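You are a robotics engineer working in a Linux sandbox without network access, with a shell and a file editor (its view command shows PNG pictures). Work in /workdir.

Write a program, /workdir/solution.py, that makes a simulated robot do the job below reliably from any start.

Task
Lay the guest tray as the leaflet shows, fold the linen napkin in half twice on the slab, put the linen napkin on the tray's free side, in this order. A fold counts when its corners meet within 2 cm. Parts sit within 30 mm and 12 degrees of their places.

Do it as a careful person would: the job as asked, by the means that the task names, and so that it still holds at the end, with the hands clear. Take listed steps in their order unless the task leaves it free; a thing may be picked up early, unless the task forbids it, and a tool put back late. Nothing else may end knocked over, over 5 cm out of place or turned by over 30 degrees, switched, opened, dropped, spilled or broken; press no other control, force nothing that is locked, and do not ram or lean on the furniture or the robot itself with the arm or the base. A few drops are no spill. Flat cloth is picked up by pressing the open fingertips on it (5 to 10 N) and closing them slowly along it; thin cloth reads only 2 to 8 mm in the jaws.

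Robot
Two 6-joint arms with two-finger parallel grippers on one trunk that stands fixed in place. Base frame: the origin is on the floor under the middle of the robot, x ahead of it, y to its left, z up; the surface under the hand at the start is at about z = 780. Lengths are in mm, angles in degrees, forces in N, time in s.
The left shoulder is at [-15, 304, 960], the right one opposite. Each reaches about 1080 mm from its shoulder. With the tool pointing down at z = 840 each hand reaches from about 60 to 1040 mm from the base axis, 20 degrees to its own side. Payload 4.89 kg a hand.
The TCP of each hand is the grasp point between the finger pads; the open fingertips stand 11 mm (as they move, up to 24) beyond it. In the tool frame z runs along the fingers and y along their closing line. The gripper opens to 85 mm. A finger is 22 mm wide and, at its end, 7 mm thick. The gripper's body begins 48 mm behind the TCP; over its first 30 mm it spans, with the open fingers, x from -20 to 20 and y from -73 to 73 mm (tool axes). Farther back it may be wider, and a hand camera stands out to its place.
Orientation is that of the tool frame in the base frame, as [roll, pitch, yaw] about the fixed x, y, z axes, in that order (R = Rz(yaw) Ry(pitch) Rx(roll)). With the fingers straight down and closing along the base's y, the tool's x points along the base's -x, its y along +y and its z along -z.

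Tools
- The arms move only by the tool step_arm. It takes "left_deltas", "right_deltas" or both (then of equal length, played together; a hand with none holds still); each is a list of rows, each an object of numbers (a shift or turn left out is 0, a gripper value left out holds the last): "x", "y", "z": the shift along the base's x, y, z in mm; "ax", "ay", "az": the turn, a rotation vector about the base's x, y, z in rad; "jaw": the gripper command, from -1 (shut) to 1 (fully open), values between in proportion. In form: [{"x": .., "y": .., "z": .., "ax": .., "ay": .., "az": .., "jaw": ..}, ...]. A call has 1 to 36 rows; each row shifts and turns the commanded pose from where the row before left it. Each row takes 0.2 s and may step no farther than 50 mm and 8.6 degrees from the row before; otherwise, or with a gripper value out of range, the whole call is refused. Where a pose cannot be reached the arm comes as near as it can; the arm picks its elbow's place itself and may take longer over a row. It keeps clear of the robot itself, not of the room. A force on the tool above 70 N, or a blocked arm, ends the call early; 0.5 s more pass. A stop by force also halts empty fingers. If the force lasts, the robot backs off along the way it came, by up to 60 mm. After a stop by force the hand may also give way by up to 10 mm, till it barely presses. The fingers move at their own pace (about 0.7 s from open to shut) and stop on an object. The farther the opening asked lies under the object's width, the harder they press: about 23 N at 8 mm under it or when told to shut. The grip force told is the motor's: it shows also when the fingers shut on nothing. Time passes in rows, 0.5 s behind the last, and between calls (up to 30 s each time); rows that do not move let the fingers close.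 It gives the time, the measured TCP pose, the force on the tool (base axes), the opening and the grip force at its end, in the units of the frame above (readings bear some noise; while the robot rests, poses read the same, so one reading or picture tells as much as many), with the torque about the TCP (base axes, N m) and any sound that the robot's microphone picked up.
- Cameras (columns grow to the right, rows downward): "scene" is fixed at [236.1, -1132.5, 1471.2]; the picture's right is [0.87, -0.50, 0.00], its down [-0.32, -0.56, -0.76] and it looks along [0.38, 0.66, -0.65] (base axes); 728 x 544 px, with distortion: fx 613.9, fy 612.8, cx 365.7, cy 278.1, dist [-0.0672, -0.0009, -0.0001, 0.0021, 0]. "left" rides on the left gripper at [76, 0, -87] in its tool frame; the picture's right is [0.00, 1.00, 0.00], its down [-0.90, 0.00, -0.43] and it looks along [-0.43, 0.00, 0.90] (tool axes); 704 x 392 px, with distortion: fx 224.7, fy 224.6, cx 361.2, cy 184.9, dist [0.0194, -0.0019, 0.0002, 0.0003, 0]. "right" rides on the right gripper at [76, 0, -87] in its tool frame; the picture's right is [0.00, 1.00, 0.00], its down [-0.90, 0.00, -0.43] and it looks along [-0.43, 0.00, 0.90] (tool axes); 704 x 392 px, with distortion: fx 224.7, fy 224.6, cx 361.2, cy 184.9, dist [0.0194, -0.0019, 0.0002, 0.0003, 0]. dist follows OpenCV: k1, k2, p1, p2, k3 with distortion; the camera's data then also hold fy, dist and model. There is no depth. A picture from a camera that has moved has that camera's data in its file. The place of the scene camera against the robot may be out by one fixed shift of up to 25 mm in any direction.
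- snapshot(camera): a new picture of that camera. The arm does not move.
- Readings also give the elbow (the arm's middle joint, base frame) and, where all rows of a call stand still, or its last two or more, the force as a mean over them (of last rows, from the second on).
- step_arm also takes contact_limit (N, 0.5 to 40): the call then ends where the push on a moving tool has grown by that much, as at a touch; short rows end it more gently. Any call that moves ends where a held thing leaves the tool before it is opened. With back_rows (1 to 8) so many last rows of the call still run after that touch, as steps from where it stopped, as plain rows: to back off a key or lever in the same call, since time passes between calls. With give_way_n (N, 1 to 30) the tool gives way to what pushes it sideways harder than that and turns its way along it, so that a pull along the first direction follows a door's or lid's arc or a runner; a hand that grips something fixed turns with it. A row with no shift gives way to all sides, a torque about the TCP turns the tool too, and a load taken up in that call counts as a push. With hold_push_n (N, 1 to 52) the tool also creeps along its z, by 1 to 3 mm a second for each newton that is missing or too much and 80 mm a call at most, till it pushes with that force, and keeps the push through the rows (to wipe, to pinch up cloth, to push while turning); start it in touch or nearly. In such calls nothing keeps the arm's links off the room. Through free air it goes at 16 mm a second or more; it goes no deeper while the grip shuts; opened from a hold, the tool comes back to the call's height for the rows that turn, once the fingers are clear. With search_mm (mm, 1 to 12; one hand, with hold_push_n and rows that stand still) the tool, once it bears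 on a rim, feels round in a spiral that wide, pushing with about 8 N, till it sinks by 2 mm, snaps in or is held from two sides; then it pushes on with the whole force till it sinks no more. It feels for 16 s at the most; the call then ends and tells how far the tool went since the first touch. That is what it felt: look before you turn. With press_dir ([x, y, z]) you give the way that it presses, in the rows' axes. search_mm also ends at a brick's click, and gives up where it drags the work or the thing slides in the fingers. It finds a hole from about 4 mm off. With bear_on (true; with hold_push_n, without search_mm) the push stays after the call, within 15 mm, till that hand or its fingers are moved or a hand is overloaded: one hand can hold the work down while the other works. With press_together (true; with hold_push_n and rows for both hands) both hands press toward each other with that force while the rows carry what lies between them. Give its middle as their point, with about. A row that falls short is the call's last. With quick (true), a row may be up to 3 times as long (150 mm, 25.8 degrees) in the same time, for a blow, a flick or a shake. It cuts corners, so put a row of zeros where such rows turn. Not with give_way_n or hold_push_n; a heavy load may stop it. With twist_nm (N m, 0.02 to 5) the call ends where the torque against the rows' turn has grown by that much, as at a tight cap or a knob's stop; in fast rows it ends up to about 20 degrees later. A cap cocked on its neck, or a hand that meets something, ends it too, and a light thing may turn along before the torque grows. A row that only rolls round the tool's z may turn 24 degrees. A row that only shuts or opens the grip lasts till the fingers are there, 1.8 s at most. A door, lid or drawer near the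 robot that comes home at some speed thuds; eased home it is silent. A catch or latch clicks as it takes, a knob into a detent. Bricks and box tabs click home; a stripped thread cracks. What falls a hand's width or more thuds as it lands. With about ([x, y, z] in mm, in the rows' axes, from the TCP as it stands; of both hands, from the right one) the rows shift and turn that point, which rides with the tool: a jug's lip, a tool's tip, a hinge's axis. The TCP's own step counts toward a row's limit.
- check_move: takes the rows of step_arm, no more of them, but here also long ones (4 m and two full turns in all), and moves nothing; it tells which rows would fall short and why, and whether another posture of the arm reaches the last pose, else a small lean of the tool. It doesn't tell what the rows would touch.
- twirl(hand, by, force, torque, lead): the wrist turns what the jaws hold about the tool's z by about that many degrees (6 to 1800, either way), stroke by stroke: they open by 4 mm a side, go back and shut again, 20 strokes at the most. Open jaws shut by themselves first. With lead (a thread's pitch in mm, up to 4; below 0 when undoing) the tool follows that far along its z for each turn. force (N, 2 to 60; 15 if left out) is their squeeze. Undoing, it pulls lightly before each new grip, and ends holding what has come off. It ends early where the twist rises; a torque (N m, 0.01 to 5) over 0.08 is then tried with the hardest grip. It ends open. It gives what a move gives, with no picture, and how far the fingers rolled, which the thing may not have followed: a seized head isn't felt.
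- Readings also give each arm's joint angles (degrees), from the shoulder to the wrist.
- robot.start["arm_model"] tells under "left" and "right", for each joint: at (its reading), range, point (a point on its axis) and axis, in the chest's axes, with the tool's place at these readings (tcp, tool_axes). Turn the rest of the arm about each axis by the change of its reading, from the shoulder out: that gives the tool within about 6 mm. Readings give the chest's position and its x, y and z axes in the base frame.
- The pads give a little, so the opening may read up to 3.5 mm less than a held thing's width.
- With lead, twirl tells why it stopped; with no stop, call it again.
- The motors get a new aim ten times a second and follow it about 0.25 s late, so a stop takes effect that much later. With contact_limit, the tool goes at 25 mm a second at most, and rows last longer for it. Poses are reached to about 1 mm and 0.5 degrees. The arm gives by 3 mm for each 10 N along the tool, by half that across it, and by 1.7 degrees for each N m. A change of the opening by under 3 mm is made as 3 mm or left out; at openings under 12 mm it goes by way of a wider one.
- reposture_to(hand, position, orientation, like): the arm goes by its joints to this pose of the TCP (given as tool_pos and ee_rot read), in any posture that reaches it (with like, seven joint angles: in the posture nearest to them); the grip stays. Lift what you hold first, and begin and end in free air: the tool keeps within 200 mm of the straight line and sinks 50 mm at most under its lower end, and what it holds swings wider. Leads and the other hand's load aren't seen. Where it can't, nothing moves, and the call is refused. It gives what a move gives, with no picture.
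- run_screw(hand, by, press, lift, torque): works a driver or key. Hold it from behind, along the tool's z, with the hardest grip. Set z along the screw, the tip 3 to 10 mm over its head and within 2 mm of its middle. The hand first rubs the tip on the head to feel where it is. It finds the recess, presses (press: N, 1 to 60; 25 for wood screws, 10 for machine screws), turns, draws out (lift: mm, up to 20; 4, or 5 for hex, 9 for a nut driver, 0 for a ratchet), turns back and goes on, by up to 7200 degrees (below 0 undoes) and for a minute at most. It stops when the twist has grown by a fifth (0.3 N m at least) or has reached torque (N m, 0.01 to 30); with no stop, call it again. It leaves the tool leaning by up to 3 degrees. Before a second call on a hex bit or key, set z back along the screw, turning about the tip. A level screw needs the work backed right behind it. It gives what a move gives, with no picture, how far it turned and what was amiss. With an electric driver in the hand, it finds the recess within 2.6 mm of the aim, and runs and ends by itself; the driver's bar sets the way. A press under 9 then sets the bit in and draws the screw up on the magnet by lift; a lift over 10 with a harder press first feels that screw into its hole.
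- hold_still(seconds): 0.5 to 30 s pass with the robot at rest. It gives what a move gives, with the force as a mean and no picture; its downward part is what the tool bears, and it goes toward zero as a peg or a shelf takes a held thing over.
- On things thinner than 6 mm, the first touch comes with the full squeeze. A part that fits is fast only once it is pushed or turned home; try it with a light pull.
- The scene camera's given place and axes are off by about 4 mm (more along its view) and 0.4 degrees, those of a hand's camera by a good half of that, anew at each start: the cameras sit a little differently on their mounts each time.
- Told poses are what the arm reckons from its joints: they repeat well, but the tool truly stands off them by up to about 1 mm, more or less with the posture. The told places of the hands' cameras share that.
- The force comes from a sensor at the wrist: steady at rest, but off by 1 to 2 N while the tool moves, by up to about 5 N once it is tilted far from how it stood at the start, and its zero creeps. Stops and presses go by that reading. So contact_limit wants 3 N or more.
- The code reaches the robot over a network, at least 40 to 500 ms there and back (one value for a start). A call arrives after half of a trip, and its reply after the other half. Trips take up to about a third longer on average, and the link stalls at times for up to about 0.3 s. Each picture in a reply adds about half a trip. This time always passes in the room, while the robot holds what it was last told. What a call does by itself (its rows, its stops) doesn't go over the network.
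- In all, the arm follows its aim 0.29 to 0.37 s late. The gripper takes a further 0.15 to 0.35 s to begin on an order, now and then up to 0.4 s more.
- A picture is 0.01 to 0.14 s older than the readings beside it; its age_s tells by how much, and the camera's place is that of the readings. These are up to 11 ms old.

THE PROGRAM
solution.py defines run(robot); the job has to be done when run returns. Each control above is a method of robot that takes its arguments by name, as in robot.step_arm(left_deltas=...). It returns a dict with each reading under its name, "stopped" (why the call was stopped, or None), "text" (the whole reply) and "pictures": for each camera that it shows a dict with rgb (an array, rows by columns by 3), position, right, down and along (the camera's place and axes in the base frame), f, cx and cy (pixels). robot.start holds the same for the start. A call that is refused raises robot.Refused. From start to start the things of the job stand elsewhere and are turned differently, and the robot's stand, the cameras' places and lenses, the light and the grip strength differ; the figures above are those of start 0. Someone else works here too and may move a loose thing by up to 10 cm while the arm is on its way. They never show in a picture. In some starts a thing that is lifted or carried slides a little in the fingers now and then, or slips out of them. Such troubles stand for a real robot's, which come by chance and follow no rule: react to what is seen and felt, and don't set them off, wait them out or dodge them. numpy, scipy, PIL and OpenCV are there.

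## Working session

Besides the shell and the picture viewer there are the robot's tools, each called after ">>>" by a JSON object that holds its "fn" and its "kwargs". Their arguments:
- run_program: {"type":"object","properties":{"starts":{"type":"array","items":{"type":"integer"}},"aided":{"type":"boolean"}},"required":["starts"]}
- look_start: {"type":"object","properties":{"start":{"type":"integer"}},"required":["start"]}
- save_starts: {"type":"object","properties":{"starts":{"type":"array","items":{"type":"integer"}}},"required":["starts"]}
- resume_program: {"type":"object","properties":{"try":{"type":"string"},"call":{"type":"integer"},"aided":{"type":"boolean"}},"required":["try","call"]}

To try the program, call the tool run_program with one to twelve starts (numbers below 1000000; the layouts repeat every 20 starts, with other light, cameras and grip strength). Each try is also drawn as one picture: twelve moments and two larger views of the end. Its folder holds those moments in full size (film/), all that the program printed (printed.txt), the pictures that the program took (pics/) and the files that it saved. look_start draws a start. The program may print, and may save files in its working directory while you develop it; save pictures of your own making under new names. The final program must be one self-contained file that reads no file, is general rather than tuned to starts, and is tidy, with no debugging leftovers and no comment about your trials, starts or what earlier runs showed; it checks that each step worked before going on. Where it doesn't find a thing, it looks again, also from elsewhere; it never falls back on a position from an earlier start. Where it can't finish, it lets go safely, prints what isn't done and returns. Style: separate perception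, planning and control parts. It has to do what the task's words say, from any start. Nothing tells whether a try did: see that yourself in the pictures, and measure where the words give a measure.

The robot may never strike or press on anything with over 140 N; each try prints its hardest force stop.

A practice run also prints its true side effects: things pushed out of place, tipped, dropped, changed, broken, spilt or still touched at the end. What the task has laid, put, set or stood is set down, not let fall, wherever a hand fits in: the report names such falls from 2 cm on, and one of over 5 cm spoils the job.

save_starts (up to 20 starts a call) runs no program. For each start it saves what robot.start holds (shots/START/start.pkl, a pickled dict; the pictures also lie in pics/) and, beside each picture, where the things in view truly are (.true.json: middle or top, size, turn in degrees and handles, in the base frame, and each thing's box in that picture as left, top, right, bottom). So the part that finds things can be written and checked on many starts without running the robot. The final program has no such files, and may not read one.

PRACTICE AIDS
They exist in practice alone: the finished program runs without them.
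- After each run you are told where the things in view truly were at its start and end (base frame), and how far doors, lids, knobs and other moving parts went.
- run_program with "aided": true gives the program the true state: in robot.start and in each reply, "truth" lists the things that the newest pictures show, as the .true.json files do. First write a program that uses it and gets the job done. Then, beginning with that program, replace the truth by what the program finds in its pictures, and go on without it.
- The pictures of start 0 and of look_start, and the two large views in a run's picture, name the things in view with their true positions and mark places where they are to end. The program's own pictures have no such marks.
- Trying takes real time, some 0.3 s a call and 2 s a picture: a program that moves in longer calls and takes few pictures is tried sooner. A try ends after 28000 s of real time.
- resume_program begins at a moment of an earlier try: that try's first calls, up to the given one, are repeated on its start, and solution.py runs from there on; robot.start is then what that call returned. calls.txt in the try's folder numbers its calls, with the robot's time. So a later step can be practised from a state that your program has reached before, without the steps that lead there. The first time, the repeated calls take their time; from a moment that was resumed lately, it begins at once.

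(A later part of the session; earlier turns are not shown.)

```bash
cd /workdir && cat src/f_control.py
```

```text
# ---------------------------------------------------------------- control

def jaw(opening):
    return float(np.clip(opening / 42.5 - 1, -1, 1))


def row(shift=(0, 0, 0), turn=(0, 0, 0)):
    return dict(zip(("x", "y", "z", "ax", "ay", "az"), map(float, (*shift, *turn))))


def rows_between(poses):
    return [row(b[:3] - a[:3], Rotation.from_matrix(tool_axes(b) @ tool_axes(a).T).as_rotvec())
            for a, b in zip(poses, poses[1:])]


class Arms:
    """Both arms, with their latest readings."""

    def __init__(self, robot):
        self.robot, self.readings = robot, robot.start
        self.camera_offsets = {hand: np.zeros(3) for hand in HANDS}

    def pose(self, hand):
        axes = Rotation.from_euler("xyz", self.readings[f"{hand}_ee_rot"], degrees=True).as_matrix()
        lean = np.degrees(np.arccos(np.clip(-axes[2, 2], -1, 1))) * towards(bearing(axes[:, 2]))
        yaw = -bearing(tool_axes(pose((0, 0), 0, 0, lean)).T @ axes[:, 0])
        joints = self.readings[f"{hand}_joint angles"]
        wound = SIDES[hand] * (joints[6] - joints[0])
        return np.r_[self.readings[f"{hand}_tool_pos"], wound + wrap(yaw - wound), lean]

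    def poses(self):
        return {hand: self.pose(hand) for hand in HANDS}

    def opening(self, hand):
        return self.readings[f"{hand}_width"]

    def look(self, hand):
        picture = self.robot.snapshot(camera=hand)["pictures"][hand]
        return View(picture, self.pose(hand), self.opening(hand), self.camera_offsets[hand])

    def send(self, rows, **options):
        """Play the hands' rows; False if something stopped them."""
        for first in range(0, len(next(iter(rows.values()))), 36):
            self.readings = self.robot.step_arm(**{f"{hand}_deltas": rows[hand][first:first + 36] for hand in rows},
                                                **options)
            if self.readings["stopped"]:
                return False
        return True

    def move(self, paths, step=40, opening=None, **options):
        """Take the hands through their poses together; False if they did not get to the last."""
        cut = in_steps([[self.pose(hand), *path] for hand, path in paths.items()], step, 8)
        rows = {hand: rows_between(poses) for hand, poses in zip(paths, cut)}
        for hand in paths if opening is not None else ():
            rows[hand][0]["jaw"] = jaw(opening)
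        return self.send(rows, **options) and all(
            length(self.pose(hand)[:3] - path[-1][:3]) < 8 for hand, path in paths.items())

    def grip(self, hands, opening):
        self.send({hand: [{"jaw": jaw(opening)}] for hand in hands})

    def withdraw(self, hands, distance=0.0):
        """Draw the fingers back along themselves, then up to the travelling level."""
        backs = {hand: drawn_back(self.pose(hand), distance) for hand in hands}
        self.move({hand: [p, at_level(p, max(p[2], TRAVEL_LEVEL))] for hand, p in backs.items()}, step=25)

    def travel(self, goals, things, opening=85, rest=True):
        """Bring empty hands to their poses; a hand that has none goes to rest, or else stays."""
        resting = {hand: resting_pose(hand) for hand in HANDS if rest and hand not in goals}
        paths, room = transit(self.poses(), goals | resting, things, opening)
        if room < 4 and resting and goals:
            self.move(transit(self.poses(), resting, things, opening)[0])
            paths, room = transit(self.poses(), goals, things, opening)
        return self.move(paths, opening=opening)

    def press(self, rows, force=8):
        """Come down on cloth, and play the hands' rows while pressing on it."""
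        for part in ({hand: [row()] * 5 for hand in rows}, rows):
            self.send(part, hold_push_n=force, press_dir=[0, 0, -1])

    def bite(self, shifts):
        """Press the open fingertips on cloth, shift them and shut them along it."""
        closing = [{"jaw": jaw(opening)} for opening in (*np.linspace(BITE - 4, 12, 6), 0)]
        self.press({hand: [row(at_height(shift / 3, 0.0))] * 3 + closing for hand, shift in shifts.items()})
        self.send({hand: [row(3 * UP), row(), row()] for hand in shifts})
        self.grip(shifts, 0)

    def pinch(self, shifts):
        """Take hold of one ply, with a second bite for a hand that hardly has any; True if all hold it."""
        self.bite(shifts)
        weak = {hand: np.zeros(2) for hand in shifts if self.opening(hand) < 1.3}
        if weak:
            self.send({hand: [row(2 * UP), {"jaw": jaw(BITE)}] for hand in weak})
            self.bite(weak)
        return self.holding(shifts)

    def work_jaws(self, hands, first, last):
        """Press the fingertips on cloth, which then follows them as they close or open."""
        openings = np.linspace(first, last, 1 + int(abs(last - first) / 4))[1:]
        self.press({hand: [{"jaw": jaw(opening)} for opening in openings] + [row()] * 2 for hand in hands})

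    def raise_ridge(self, hands, first, last):
        self.work_jaws(hands, first, last)
        self.send({hand: [row(3 * UP), row(), row()] for hand in hands})

    def gather(self, hands):
        """Take hold of two plies. A crease made first lets the wide bite raise them as one ridge."""
        self.send({hand: [row(7 * UP), row(), {"jaw": jaw(BITE + 1)}] for hand in hands})
        self.work_jaws(hands, BITE, 12)
        self.smooth({hand: np.zeros(2) for hand in hands}, 14, BITE + 3)
        self.send({hand: [row(7 * UP), row(), {"jaw": jaw(WIDE_BITE)}] + [row()] * 3 + [row(-6 * UP)] for hand in hands})
        self.raise_ridge(hands, WIDE_BITE, 12)
        return self.clasp(hands, (4.0, 9, 3.0), 1.5)

    def pleat(self, hand):
        """Take hold of four plies."""
        self.raise_ridge([hand], PLEAT, 16)
        return self.clasp([hand], (12, 8, 4, 0), 4.5) and self.holding([hand])

    def haul(self, hand, way):
        """Follow the way with held cloth, and grip harder if it slackens; True if it got there."""
        for _ in range(3):
            if self.move({hand: way}, step=14):
                return True
            self.grip([hand], 0)
            if not self.holding([hand]):
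                break
            way = [p for p in way if length(p[:2] - way[-1][:2]) <= length(self.pose(hand)[:2] - way[-1][:2])]
        return False

    def clasp(self, hands, openings, force):
        """Try the openings until the jaws press with this force; a hard squeeze would wedge inner plies out."""
        for opening in openings:
            self.grip(hands, opening)
            hands = [hand for hand in hands if self.readings[f"{hand}_grip_force"] < force]
            if not hands:
                return True
        return False

    def holding(self, hands):
        return all(0.6 < self.opening(hand) < 16 for hand in hands)

    def smooth(self, shifts, first, last, force=8):
        """Press the fingertips on cloth and open them along it, while the hands shift."""
        openings = np.linspace(max(first + 5, 14), last, round((last - first) / 6))
        self.press({hand: [dict(row(at_height(shift / len(openings), 0.0)), jaw=jaw(opening)) for opening in openings]
                    + [row()] * 3 for hand, shift in shifts.items()}, force)

    def set_down(self):
        """Lower whatever a hand still holds until it rests, and let go of it."""
        for hand in HANDS:
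            if self.opening(hand) > 0.6 and self.readings[f"{hand}_grip_force"] > 0.9:
                self.move({hand: [at_level(self.pose(hand), SLAB + 30)]}, step=5, contact_limit=5)
                self.grip([hand], self.opening(hand) + 16)
                self.withdraw([hand], 25)
```

```bash
cd /workdir && cat src/a_common.py src/g_tray.py
```

```text
"""Lay the guest tray, fold the linen napkin twice on the slab and put it on the tray.

Lengths are in mm, angles in degrees, places in the robot's base frame. A hand pose is
[x, y, z, yaw, lean_x, lean_y]: the tool points down, is turned by yaw, and its fingers then
lean toward (lean_x, lean_y) by the length of that vector.
"""
from dataclasses import dataclass, replace
from itertools import product

import cv2
import numpy as np
from scipy.sparse.csgraph import shortest_path
from scipy.spatial.transform import Rotation

SLAB = 780.0
UP = np.array([0.0, 0.0, 1.0])
HANDS = ("left", "right")


class Failure(Exception):
    """A step of the job cannot be done."""


# ---------------------------------------------------------------- geometry

def wrap(angle, period=360):
    return (angle + period / 2) % period - period / 2


def towards(angle):
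    return np.stack([np.cos(np.radians(angle)), np.sin(np.radians(angle))], -1)


def bearing(vector):
    return np.degrees(np.arctan2(vector[1], vector[0]))


def length(vector):
    return np.linalg.norm(vector, axis=-1)


def at_height(xy, z):
    xy = np.asarray(xy, float)[..., :2]
    return np.concatenate([xy, np.broadcast_to(z, xy.shape[:-1])[..., None]], -1)


def pose(xy, z, yaw=0.0, lean=(0.0, 0.0)):
    return np.array([xy[0], xy[1], z, yaw, lean[0], lean[1]], float)


def tool_axes(p):
    """The tool's x, y and z axes as columns."""
    c, s = towards(p[3])
    upright = np.array([[-c, -s, 0.0], [-s, c, 0.0], [0.0, 0.0, -1.0]])
    return cv2.Rodrigues(np.radians([p[5], -p[4], 0.0]))[0] @ upright


def shifted(p, shift):
    return p + np.r_[shift, 0.0, 0.0, 0.0]


def raised(p, rise):
    return shifted(p, rise * UP)


def at_level(p, z):
    return raised(p, z - p[2])


def drawn_back(p, distance):
    return shifted(p, -distance * tool_axes(p)[:, 2])


def finger_reach(opening):
    """How far the fingertips stand beyond the TCP."""
    return np.sqrt(57.5 ** 2 - (opening / 2 - 5.5) ** 2) - 33


def tip_pose(xy, z, yaw, lean=(0.0, 0.0), opening=0.0):
    """The pose that has the fingertips at the given point."""
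    return drawn_back(pose(xy, z, yaw, lean), finger_reach(opening))


def fingertips(p):
    """Where the shut fingertips are, seen from above."""
    return drawn_back(p, -finger_reach(0))[:2]


@dataclass
class Thing:
    """An object as seen. Its turn points along its handle, its spout or its long side."""
    kind: str
    xy: np.ndarray
    turn: float = 0.0
    foot: float = SLAB
    score: float = 1.0

    def point(self, u, v):
        return self.xy + u * towards(self.turn) + v * towards(self.turn + 90)

    def local(self, xy):
        return (xy - self.xy) @ np.stack([towards(self.turn), towards(self.turn + 90)], -1)


# ---------------------------------------------------------------- the job: laying the tray

CONVINCING = {"tray": 0.5, "leaflet": 0.4, "cup": 0.55, "creamer": 0.42, "saucer": 0.55, "tea cake": 0.4, "rice cake": 0.4}
SYMMETRY = {"cup": 360, "creamer": 360, "saucer": 1, "tea cake": 180, "rice cake": 180}
# Where the camera looks for things, from the middle of the tray.
SEARCH_SPOTS = ([(40, 280), (230, -180), (-40, -360)], [(0, 0), (260, 220), (-110, 400), (380, -330)])


class Table:
    """What stands where on the slab, kept up to date by looking."""

    def __init__(self, arms):
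        self.arms, self.known, self.overviews = arms, {}, {}

    @property
    def tray(self):
        return self.known["tray"]

    def things(self, but=None):
        return [thing for name, thing in self.known.items() if name != but]

    def look_at(self, xy, distance, hand=None, **manner):
        hand = hand or ("left" if xy[1] > -30 else "right")
        self.arms.travel({hand: viewpoint(hand, np.asarray(xy, float), distance, **manner)}, self.things())
        return self.arms.look(hand)

    def find_tray(self):
        spots = [self.tray.xy] if "tray" in self.known else []
        for spot in spots + [np.array(p) for p in ((500, -310), (500, 0), (500, -620), (750, -310), (500, 310))]:
            for rough in find([self.look_at(spot, 540, ahead=0.22)], "tray", spot, (160, 220))[:1]:
                self.known["tray"] = rough
                if rough.score > 0.25 and self.confirm_tray():
                    return
        raise Failure("the tray is not to be seen")

    def confirm_tray(self):
        tray = refine([self.look_at(self.tray.xy, 420, ahead=0.2)], self.tray)
        if tray.score > 0.35 and length(tray.xy - self.tray.xy) < 25:
            self.known["tray"], self.known["surroundings"] = tray, replace(tray, kind="surroundings")
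        return self.tray is tray

    def check_tray(self):
        """Look at the tray again; where it has been moved, what stands on it has moved along."""
        before = self.tray
        riding = {name: thing for name, thing in self.known.items() if thing.kind in POSTS and self.on_tray(thing.xy)}
        if not self.confirm_tray():
            self.find_tray()
        if length(self.tray.xy - before.xy) > 8:
            for name, thing in riding.items():
                self.known[name] = replace(thing, xy=self.tray.point(*before.local(thing.xy)),
                                           turn=thing.turn + self.tray.turn - before.turn)

    def find_leaflet(self):
        for aside in (20, 180, -140):
            self.arms.travel({"right": pose(self.tray.xy + (90, aside), SLAB + 340, 0, (45, 0))}, self.things())
            found = find([self.arms.look("right")], "leaflet", self.tray.xy + (320, aside + 30), (110, 160))
            if found and found[0].score > CONVINCING["leaflet"]:
                self.known["leaflet"] = found[0]
                return

    def on_tray(self, xy, margin=0.0):
        return (abs(self.tray.local(xy)) < np.array([216, 152]) + margin).all(-1)

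    def is_slab(self, xy):
        """Whether points lie on the stretch of slab round the tray, where the job's things can be."""
        bounds = [thing for thing in self.things() if thing.kind in ("leaflet", "surroundings")]
        return (clearance(at_height(xy, SLAB + 10), bounds) > 8) & (xy[..., 0] > self.tray.xy[0] - 260)

    def foot_at(self, xy, name):
        """The height of what a part at this point stands on."""
        feet = [thing.foot + BEARS[thing.kind] for thing in self.things(name)
                if "cake" in name and thing.kind in BEARS and length(thing.xy - xy) < 35]
        return max(feet + [TRAY_FLOOR if self.on_tray(xy) else SLAB])

    def is_taken(self, thing, name):
        """Whether another known thing stands where this one was seen."""
        others = [t for t in self.things(name) if t.kind in POSTS and not ("cake" in name and t.kind in BEARS)]
        return clearance(at_height(thing.xy, SLAB + 10), others) < 5

    def candidates(self, view, name, middle, extent, foot):
        kind = name.rstrip(" 12")
        feet = (SLAB, TRAY_FLOOR) if kind == "saucer" else (foot,)
        found = [thing for foot in feet for thing in find([view], kind, middle, extent, foot, self.is_slab)]
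        found = [refine([view], replace(thing, foot=self.foot_at(thing.xy, name))) for thing in found
                 if kind != "saucer" or self.on_tray(thing.xy) == (thing.foot > SLAB)]
        return sorted((thing for thing in found if not self.is_taken(thing, name)), key=lambda thing: -thing.score)

    def examine(self, name, guess):
        """Look closely for a part where it is thought to be; True if it is there or near."""
        for _ in range(2):
            view = self.look_at(guess.xy, 230 + guess.foot - SLAB)
            found = self.candidates(view, name, guess.xy, 125, guess.foot)
            if not found or found[0].score < 0.7 * CONVINCING[guess.kind]:
                return False
            off, guess = length(found[0].xy - guess.xy), found[0]
            if off < 35:
                break
        if guess.score < CONVINCING[guess.kind]:
            return False
        if guess.kind == "cup":
            guess.turn = handle_turn(view, guess)[0]
        self.known[name] = guess
        return True

    def overview(self, spot):
        key = tuple(np.round(spot))
        if key not in self.overviews:
            self.overviews[key] = self.look_at(spot, 430, ahead=0.2)
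        return self.overviews[key]

    def search(self, name, *spots):
        """Look over the slab from more and more places until the thing is found."""
        self.known.pop(name, None)
        for group in [spots] + [self.tray.xy + offsets for offsets in SEARCH_SPOTS]:
            if name == "napkin":
                found = [napkin_silhouette(self.overview(spot), spot, 300, allowed=self.is_slab) for spot in group]
                if any(found):
                    self.known[name] = Thing(name, max(filter(None, found), key=lambda seen: seen.area).centre)
                    return
                continue
            found = [thing for spot in group for thing in self.candidates(self.overview(spot), name, spot, (200, 260), SLAB)]
            for thing in sorted(found, key=lambda thing: -thing.score)[:3]:
                if thing.score > 0.7 * CONVINCING[thing.kind] and self.examine(name, thing):
                    return
        raise Failure(f"the {name} is not to be seen")

    def locate(self, name, *spots):
        self.overviews.clear()
        if not any(self.examine(name, replace(self.known[name], xy=spot, foot=self.foot_at(spot, name))) for spot in spots):
            self.search(name, *spots)

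    def calibrate(self, hand, thing):
        """See a thing from two opposite sides: half the difference is the camera's offset on its mount."""
        first, second = (refine([self.look_at(thing.xy, 240, hand, yaw=yaw * SIDES[hand])], thing) for yaw in (90, -90))
        if min(first.score, second.score) > 0.5:
            self.arms.camera_offsets[hand] += at_height(second.xy - first.xy, 0.0) / 2 @ tool_axes(self.arms.pose(hand))
        return replace(thing, xy=(first.xy + second.xy) / 2)

    def survey(self):
        self.find_tray()
        self.find_leaflet()
        self.search("napkin")
        self.search("saucer")
        for hand in HANDS:
            self.known["saucer"] = self.calibrate(hand, self.known["saucer"])
        for name in ("cup 1", "cup 2", "creamer", "tea cake", "rice cake"):
            self.search(name)
        cups = sorted((self.known["cup 1"], self.known["cup 2"]), key=lambda cup: self.tray.local(cup.xy)[0])
        self.known["cup 1"], self.known["cup 2"] = cups


def goal_of(table, name):
    """Where the leaflet wants a part; the cakes go on the middle of what bears them."""
    place, turn = LEAFLET[name]
    xy = table.known[STANDS_ON[name]].xy if name in STANDS_ON else table.tray.point(*place)
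    return Thing(table.known[name].kind, xy, table.tray.turn + turn, table.foot_at(xy, name))


def is_laid(table, name, distance, angle):
    thing, goal = table.known[name], goal_of(table, name)
    return length(thing.xy - goal.xy) < distance and abs(wrap(thing.turn - goal.turn, SYMMETRY[thing.kind])) < angle


def carry_part(arms, table, name):
    """One try at taking a part to its place. Returns the points near which it should now be."""
    thing, goal, things = table.known[name], goal_of(table, name), table.things(name)
    grip = GRIPS[thing.kind]
    hand, (grasp, *way, release) = plan_carry(thing, goal, things)
    arms.travel({hand: raised(drawn_back(grasp, grip.slide), 58)}, table.things(), grip.wide)
    seen = refine([arms.look(hand)], thing)
    if seen.score < 0.25 or length(seen.xy - thing.xy) > 10:
        return [thing.xy]
    grasp, way[0] = (shifted(p, at_height(seen.xy - thing.xy, 0.0)) for p in (grasp, way[0]))

    def is_held():
        return grip.thickness[0] < arms.opening(hand) < grip.thickness[1]

    def let_go(opening):
        arms.grip([hand], opening)
        arms.withdraw([hand], grip.slide)

    if arms.move({hand: [drawn_back(grasp, grip.slide), grasp]}, step=5, contact_limit=6):
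        arms.grip([hand], 0)
    if not is_held() or abs(arms.opening(hand) - grip.wide) < 4:
        let_go(grip.wide)
        return [thing.xy]
    arms.move({hand: way}, step=32)
    if not is_held():
        lost = arms.pose(hand)[:2] + thing.xy - grasp[:2]
        let_go(grip.wide)
        return [lost, thing.xy]
    if arms.move({hand: [way[-1], raised(release, 12)]}, step=5, contact_limit=5):
        arms.move({hand: [raised(release, -8)]}, step=2, contact_limit=4)
    let_go(grip.loose)
    return [goal.xy]


def lay_part(arms, table, name):
    for attempt in range(7):
        if is_laid(table, name, *((12, 6) if attempt < 3 else (22, 10))):
            return
        table.check_tray()
        table.locate(name, *carry_part(arms, table, name))
    if not is_laid(table, name, 28, 12):
        raise Failure(f"the {name} is not in its place")


def lay_tray(arms, table):
    table.survey()
    for name in LEAFLET:
        lay_part(arms, table, name)


def check_laid_tray(arms, table):
    """Look at the parts that nothing covers once more, and put back one that has left its place."""
    table.check_tray()
    for name in [name for name in LEAFLET if name not in STANDS_ON.values()]:
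        table.locate(name, table.known[name].xy)
        if not is_laid(table, name, 24, 11):
            lay_part(arms, table, name)
```

```bash
cd /workdir && cat dev/wrap.py dev/exp.py dev/st.py; cat dev/big.py
```

```text
# ================= development wrapper (never in the final file)
import pickle, os, time, traceback
np.set_printoptions(precision=1, suppress=True, linewidth=250)
_log = open('log.txt', 'w', buffering=1); _S = {'n': 0, 'truth': [], 'clock': 0, 'tag': '', 'ev': []}
def L(*a): print(f"[{_S['clock']:.0f}]", *a, file=_log)
def _nap():
    n = [t for t in _S['truth'] if t['name'] == 'linen napkin']
    return np.array(n[0]['own_corners']).round().astype(int).tolist() if n else None
class _Robot:
    def __init__(s, r): s.r = r; s.start = r.start; s.Refused = r.Refused; s.last = r.start
    def _seen(s, r):
        _S['clock'] = r.get('clock', _S['clock']); _S['truth'] = r.get('truth') or _S['truth']; return r
    def step_arm(s, **k):
        r = s._seen(s.r.step_arm(**k)); s.last = r
        hs = [h for h in HANDS if h + '_deltas' in k]
        _S['ev'].append((_S['clock'], _S['tag'], {h: (r[h + '_tool_pos'], r[h + '_ee_rot'], r[h + '_width']) for h in hs}, _nap()))
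        if 'hold_push_n' in k: L('      push', len(k[hs[0] + '_deltas']), [(r[h + '_width'], round(r[h + '_ft_force'][2], 1)) for h in hs])
        if r['stopped'] and 'as was asked' not in r['stopped']: L('STOPPED', r['stopped'][:150])
        for l in r['text'].split('\n'):
            if 'short by' in l or 'sound' in l.lower() or 'microphone' in l: L('TEXT', l[:200])
        return r
    def snapshot(s, camera):
        r = s._seen(s.r.snapshot(camera=camera)); _S['n'] += 1
        pickle.dump((r['pictures'][camera], r.get('truth'), {k: v for k, v in s.last.items() if k.startswith(camera)}), open(f"p{_S['n']:03d}_{camera}_{_S['tag'].replace(' ', '_')}.pkl", 'wb'))
        return r
def _hook(owner, name, before=None, after=None, tag=None):
    f = owner[name] if isinstance(owner, dict) else getattr(owner, name)
    def g(*a, **k):
        old = _S['tag']
        if tag: _S['tag'] = tag(*a) if callable(tag) else tag
        if before: before(*a, **k)
        try: r = f(*a, **k)
        finally: _S['tag'] = old
        if after: after(r, *a, **k)
        return r
    owner.__setitem__(name, g) if isinstance(owner, dict) else setattr(owner, name, g)
_NAME = {'tray': 'guest tray', 'cup': 'teacup', 'creamer': 'creamer', 'saucer': 'tea saucer', 'tea cake': 'wrapped tea cake', 'rice cake': 'wrapped rice cake', 'leaflet': 'leaflet'}
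def _err(f):
    out = []
    for t in _S['truth']:
        if t['name'] != _NAME.get(f.kind): continue
        c = np.array(t['centre'][:2]); y = t['yaw']
        if f.kind == 'cup': c = c - 13.5 * towards(y)
        if f.kind == 'creamer': y -= 90
        if f.kind == 'leaflet': c = c - 96 * towards(y + 90)
        out.append((length(c - f.xy), f"err {f.xy - c} {wrap(f.turn - y, 360 if f.kind in ('cup', 'creamer') else 180):.0f} tilt {t.get('tilt')}"))
    return f'{f.xy} {f.turn:.0f} s{f.score:.2f} ' + (min(out)[1] if out else '')
G = globals()
_hook(Table, 'examine', after=lambda r, s, n, g: L('examine', n, r, _err(s.known[n]) if r else g.xy))
_hook(Table, 'confirm_tray', after=lambda r, s: L('tray', r, _err(s.tray)), tag='tray')
_hook(Table, 'find_leaflet', after=lambda r, s: L('leaflet', _err(s.known['leaflet']) if 'leaflet' in s.known else None), tag='leaflet')
_hook(Table, 'search', before=lambda s, n, *a: L('search', n), tag='search')
_hook(G, 'refine', after=lambda r, v, t: L('  pre', _err(r), 'moved', length(r.xy - t.xy).round(1)) if _S['tag'].startswith('carry') else None)
_hook(Table, 'calibrate', after=lambda r, s, h, t: L('calibrated', h, s.arms.camera_offsets[h], _err(r)))
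_hook(G, 'plan_carry', after=lambda r, *a: L('  plan', r[0], r[1][0], r[1][-1], len(r[1])))
_hook(G, 'carry_part', before=lambda a, t, n: L('carry', n), tag=lambda a, t, n: 'carry ' + n)
_hook(G, 'lay_part', tag=lambda a, t, n: n, after=lambda r, a, t, n: L('LAID', n, t.tray.local(t.known[n].xy), round(wrap(t.known[n].turn - t.tray.turn))))
_hook(G, 'transit', after=lambda r, *a: L('  transit room', round(r[1]), {h: p[-1] for h, p in r[0].items()}) if r[1] < 4 else None)
def _moved(r, s, paths, *a, **k):
    e = max(length(s.pose(h)[:3] - p[-1][:3]) for h, p in paths.items())
    if 'contact_limit' in k: L('    guarded', r, [(s.pose(h)[:3] - p[-1][:3]).round(1).tolist() for h, p in paths.items()], [s.opening(h) for h in paths])
    elif e > 3: L('    off', round(e, 1), r, {h: (s.pose(h) - p[-1]).round(1).tolist() for h, p in paths.items()})
_hook(Arms, 'move', after=_moved)
_hook(Arms, 'pinch', after=lambda r, s, hs, *a: L('  pinch', [s.opening(h) for h in hs], _nap()))
_hook(Arms, 'bite', after=lambda r, s, hs, *a: L('    bite', [s.opening(h) for h in hs], _nap()))
_hook(Arms, 'raise_ridge', after=lambda r, s, hs, *a: L('    bite', [s.opening(h) for h in hs], _nap()))
_hook(Napkin, 'carry', after=lambda r, s, d, **k: L('  laid', r, [s.arms.opening(h) for h in d.grips], _nap(), 'W', _worst()))
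def _worst():
    C = np.array(_nap() or [[0, 0, 0]], float); return length(C[:, None] - C).max().round()
def _drape(s, d, *a, **k):
    L('DRAPE', _S['tag'], {h: np.array(g).round().tolist() for h, g in d.grips.items()}, 'tail', round(d.tail), 'end', d.end, 'head', round(d.heading), 'hang', round(d.hang), 'room', np.array(d.merit(s.things)))
    _S['ev'].append((_S['clock'], 'DRAPE', _S['n'], _S['tag'], d.__dict__.copy()))
_hook(Napkin, 'carry', before=_drape)
_hook(Napkin, 'stroke', before=lambda s, c, n, o: L('  stroke', c, round(n), o))
class _Late(Failure): pass
def _cap(s, d):
    if _S['clock'] > CAP: raise _Late('dev time cap')
_hook(Napkin, 'lay_out', before=_cap)
def _looked(r, s, *a, **k):
    try: b, h = r.rectangle(); x = f'rect {b.xy} {b.turn:.1f} {2 * h} gaps {r.gaps(corners_of(b, h))}'
    except Exception: x = ''
    L('  seen', _S['n'], f'area {r.area / 275 ** 2:.2f}', r.whole, x, _nap())
_hook(Napkin, 'look', after=_looked)
for _n in ('spread', 'iron', 'fold_once', 'fold_again', 'serve'): _hook(Napkin, _n, tag=_n, after=lambda r, s, n=_n: L('DONE', n, r, f'sb{s.setbacks}', _nap(), 'W', _worst()))
_hook(Napkin, 'tow', before=lambda s, *a: _S.update(f2=1), after=lambda r, s, *a: L('  towed', _nap(), 'W', _worst(), _top()))
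_hook(Silhouette, 'overhangs', after=lambda r, s, a: L('    over', round(a), r, s.whole))
_hook(Napkin, 'curled_corners', after=lambda r, s, l: L('  curls', [(c.round().tolist(), round(h)) for c, h in r], _nap()))
_hook(Napkin, 'slide', after=lambda r, s, *a: L('  slid', _nap(), 'W', _worst()))
def _top(): return [(t['top_z'] - 780, [c[2] - 780 for c in t['corners']]) for t in _S['truth'] if t['name'] == 'linen napkin']
def _snap(arms, name, hands=HANDS):
    if _S['tag'] not in ('fold_again', 'serve') or not _S.get('f2'): return
    L('      >', name, [(arms.opening(h), arms.readings[h + '_grip_force']) for h in HANDS], _nap(), 'W', _worst(), 'top', _top())
    _S['k'] = _S.get('k', 0) + 1
    for h in hands if SNAP else ():
        cv2.imwrite(f"s{_S['k']:02d}_{h}_{name}.jpg", arms.robot.r.snapshot(camera=h)['pictures'][h]['rgb'][:, :, ::-1])
_hook(Napkin, 'carry', before=lambda s, d, **k: _S.update(f2=_S['tag'] == 'fold_again'))
_hook(Arms, 'grip', before=lambda s, hs, w: _snap(s, f'pre{w:.0f}', hs if 4 < w < 5 else ()), after=lambda r, s, hs, w: _snap(s, f'grip{w:.0f}', hs if w < 5 and _S['tag'] == 'fold_again' else ()))
_hook(Drape, 'laying', before=lambda d, *a: _snap(_S['arms'], 'hang') if _S.get('carry') else None)
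_hook(Arms, 'gather', after=lambda r, s, *a: _S.update(carry=1, arms=s))
_hook(Napkin, 'carry', after=lambda *a, **k: _S.update(carry=0))
_run = run
def run(robot):
    start = os.path.basename(os.getcwd())
    for i in range(1000):
        try: os.close(os.open(f'/workdir/tmp/v/{i}', os.O_CREAT | os.O_EXCL)); break
        except (FileExistsError): pass
        except OSError: i = 0; break
    v = VARIANTS[i % len(VARIANTS)]; G.update(v); L('variant', i, {k: str(x).replace(' ', '').replace(',', '_').strip('()') for k, x in v.items()}, start)
    try: (_resume if RESUME else _run)(_Robot(robot))
    except Exception: L(traceback.format_exc()); print('crash', traceback.format_exc()[-300:])
    pickle.dump(_S['ev'], open('events.pkl', 'wb')); L('END cpu', round(time.process_time()))


_plan_tow = plan_tow
def plan_tow(square, tray, things):
    way = _plan_tow(square, tray, things)
    if way and ASKEW:
        for i in (-3, -2, -1): way[i] = way[i] + np.r_[12, 20, 0, 13, 0, 0] * (i + 4) / 3
        globals()['ASKEW'] = False
    return way
# python dev/st.py batch : corner errors per stage in the napkin's own frame
import sys,glob,re,numpy as np,ast
np.set_printoptions(linewidth=250,suppress=True)
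for d in sorted(glob.glob(f'/workdir/runs/{sys.argv[1]}_start*'),key=lambda d:int(d.split('start')[1])):
    if len(sys.argv)>2 and d.split('start')[1] not in sys.argv[2:]: continue
    T=open(d+'/log.txt').read().split('\n'); print(d[-7:],T[0][12:70],'spreads',sum('DRAPE spread' in l for l in T),'strokes',sum('  stroke' in l for l in T))
    head=0; tag=''
    for l in T:
        if 'DRAPE' in l: head=float(re.search(r'head (\S+)',l)[1]); tag=l.split()[2]; span=re.search(r'\{.*\}',l)[0]
        m=re.search(r'\[\[.*\]\]',l)
        if not m or 'DRAPE' in l: continue
        if not (('DONE' in l and 'iron' not in l) or (tag=='fold_again' and (' bite' in l or 'laid' in l))): continue
        C=np.array(ast.literal_eval(m[0]),float); a=np.radians(head); R=np.array([[np.cos(a),np.sin(a),0],[-np.sin(a),np.cos(a),0],[0,0,1]])
        D=np.linalg.norm(C[:,None]-C,axis=-1)
        if 'spread' in l: print('   ',l[:m.start()],'sides',[round(D[i,(i+1)%4]) for i in range(4)],'z',C[:,2]-780); continue
        if 'fold_once' in l:
            P=sorted([(D[i,j],i,j) for i in range(4) for j in range(i)])[:2]; prev=C
            print('   ',l[:m.start()],'head',head,[(j,i,((C[i]-C[j])@R.T).round().astype(int).tolist()) for _,i,j in P]); continue
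        if ' bite' in l:
            ax=C[np.argmax(D[0])]-C[0]; ax/=np.linalg.norm(ax); print('       ',l[:m.start()].split('bite')[1],((C-prev)@ax).round()); continue
        print('   ',l[:m.start()],((C-C.mean(0))@R.T).round().astype(int).tolist(),'W',D.max().round())
# python dev/big.py cols half scale run:picno ... 
import sys; sys.path.insert(0,'/workdir/dev')
from pt import *
ims=[]
for a in sys.argv[4:]:
    d,n=a.split(':'); f=glob.glob(f'/workdir/runs/{d.replace("s","_start")}/p{int(n):03d}_*.pkl')[0]
    v,T=load(f); nap=[t for t in T if t['name']=='linen napkin']; c=np.array(nap[0]['centre'][:2])
    ims.append(draw(v,c,int(sys.argv[2]),float(sys.argv[3]),None,T,a))
sheet(ims,int(sys.argv[1]))
```

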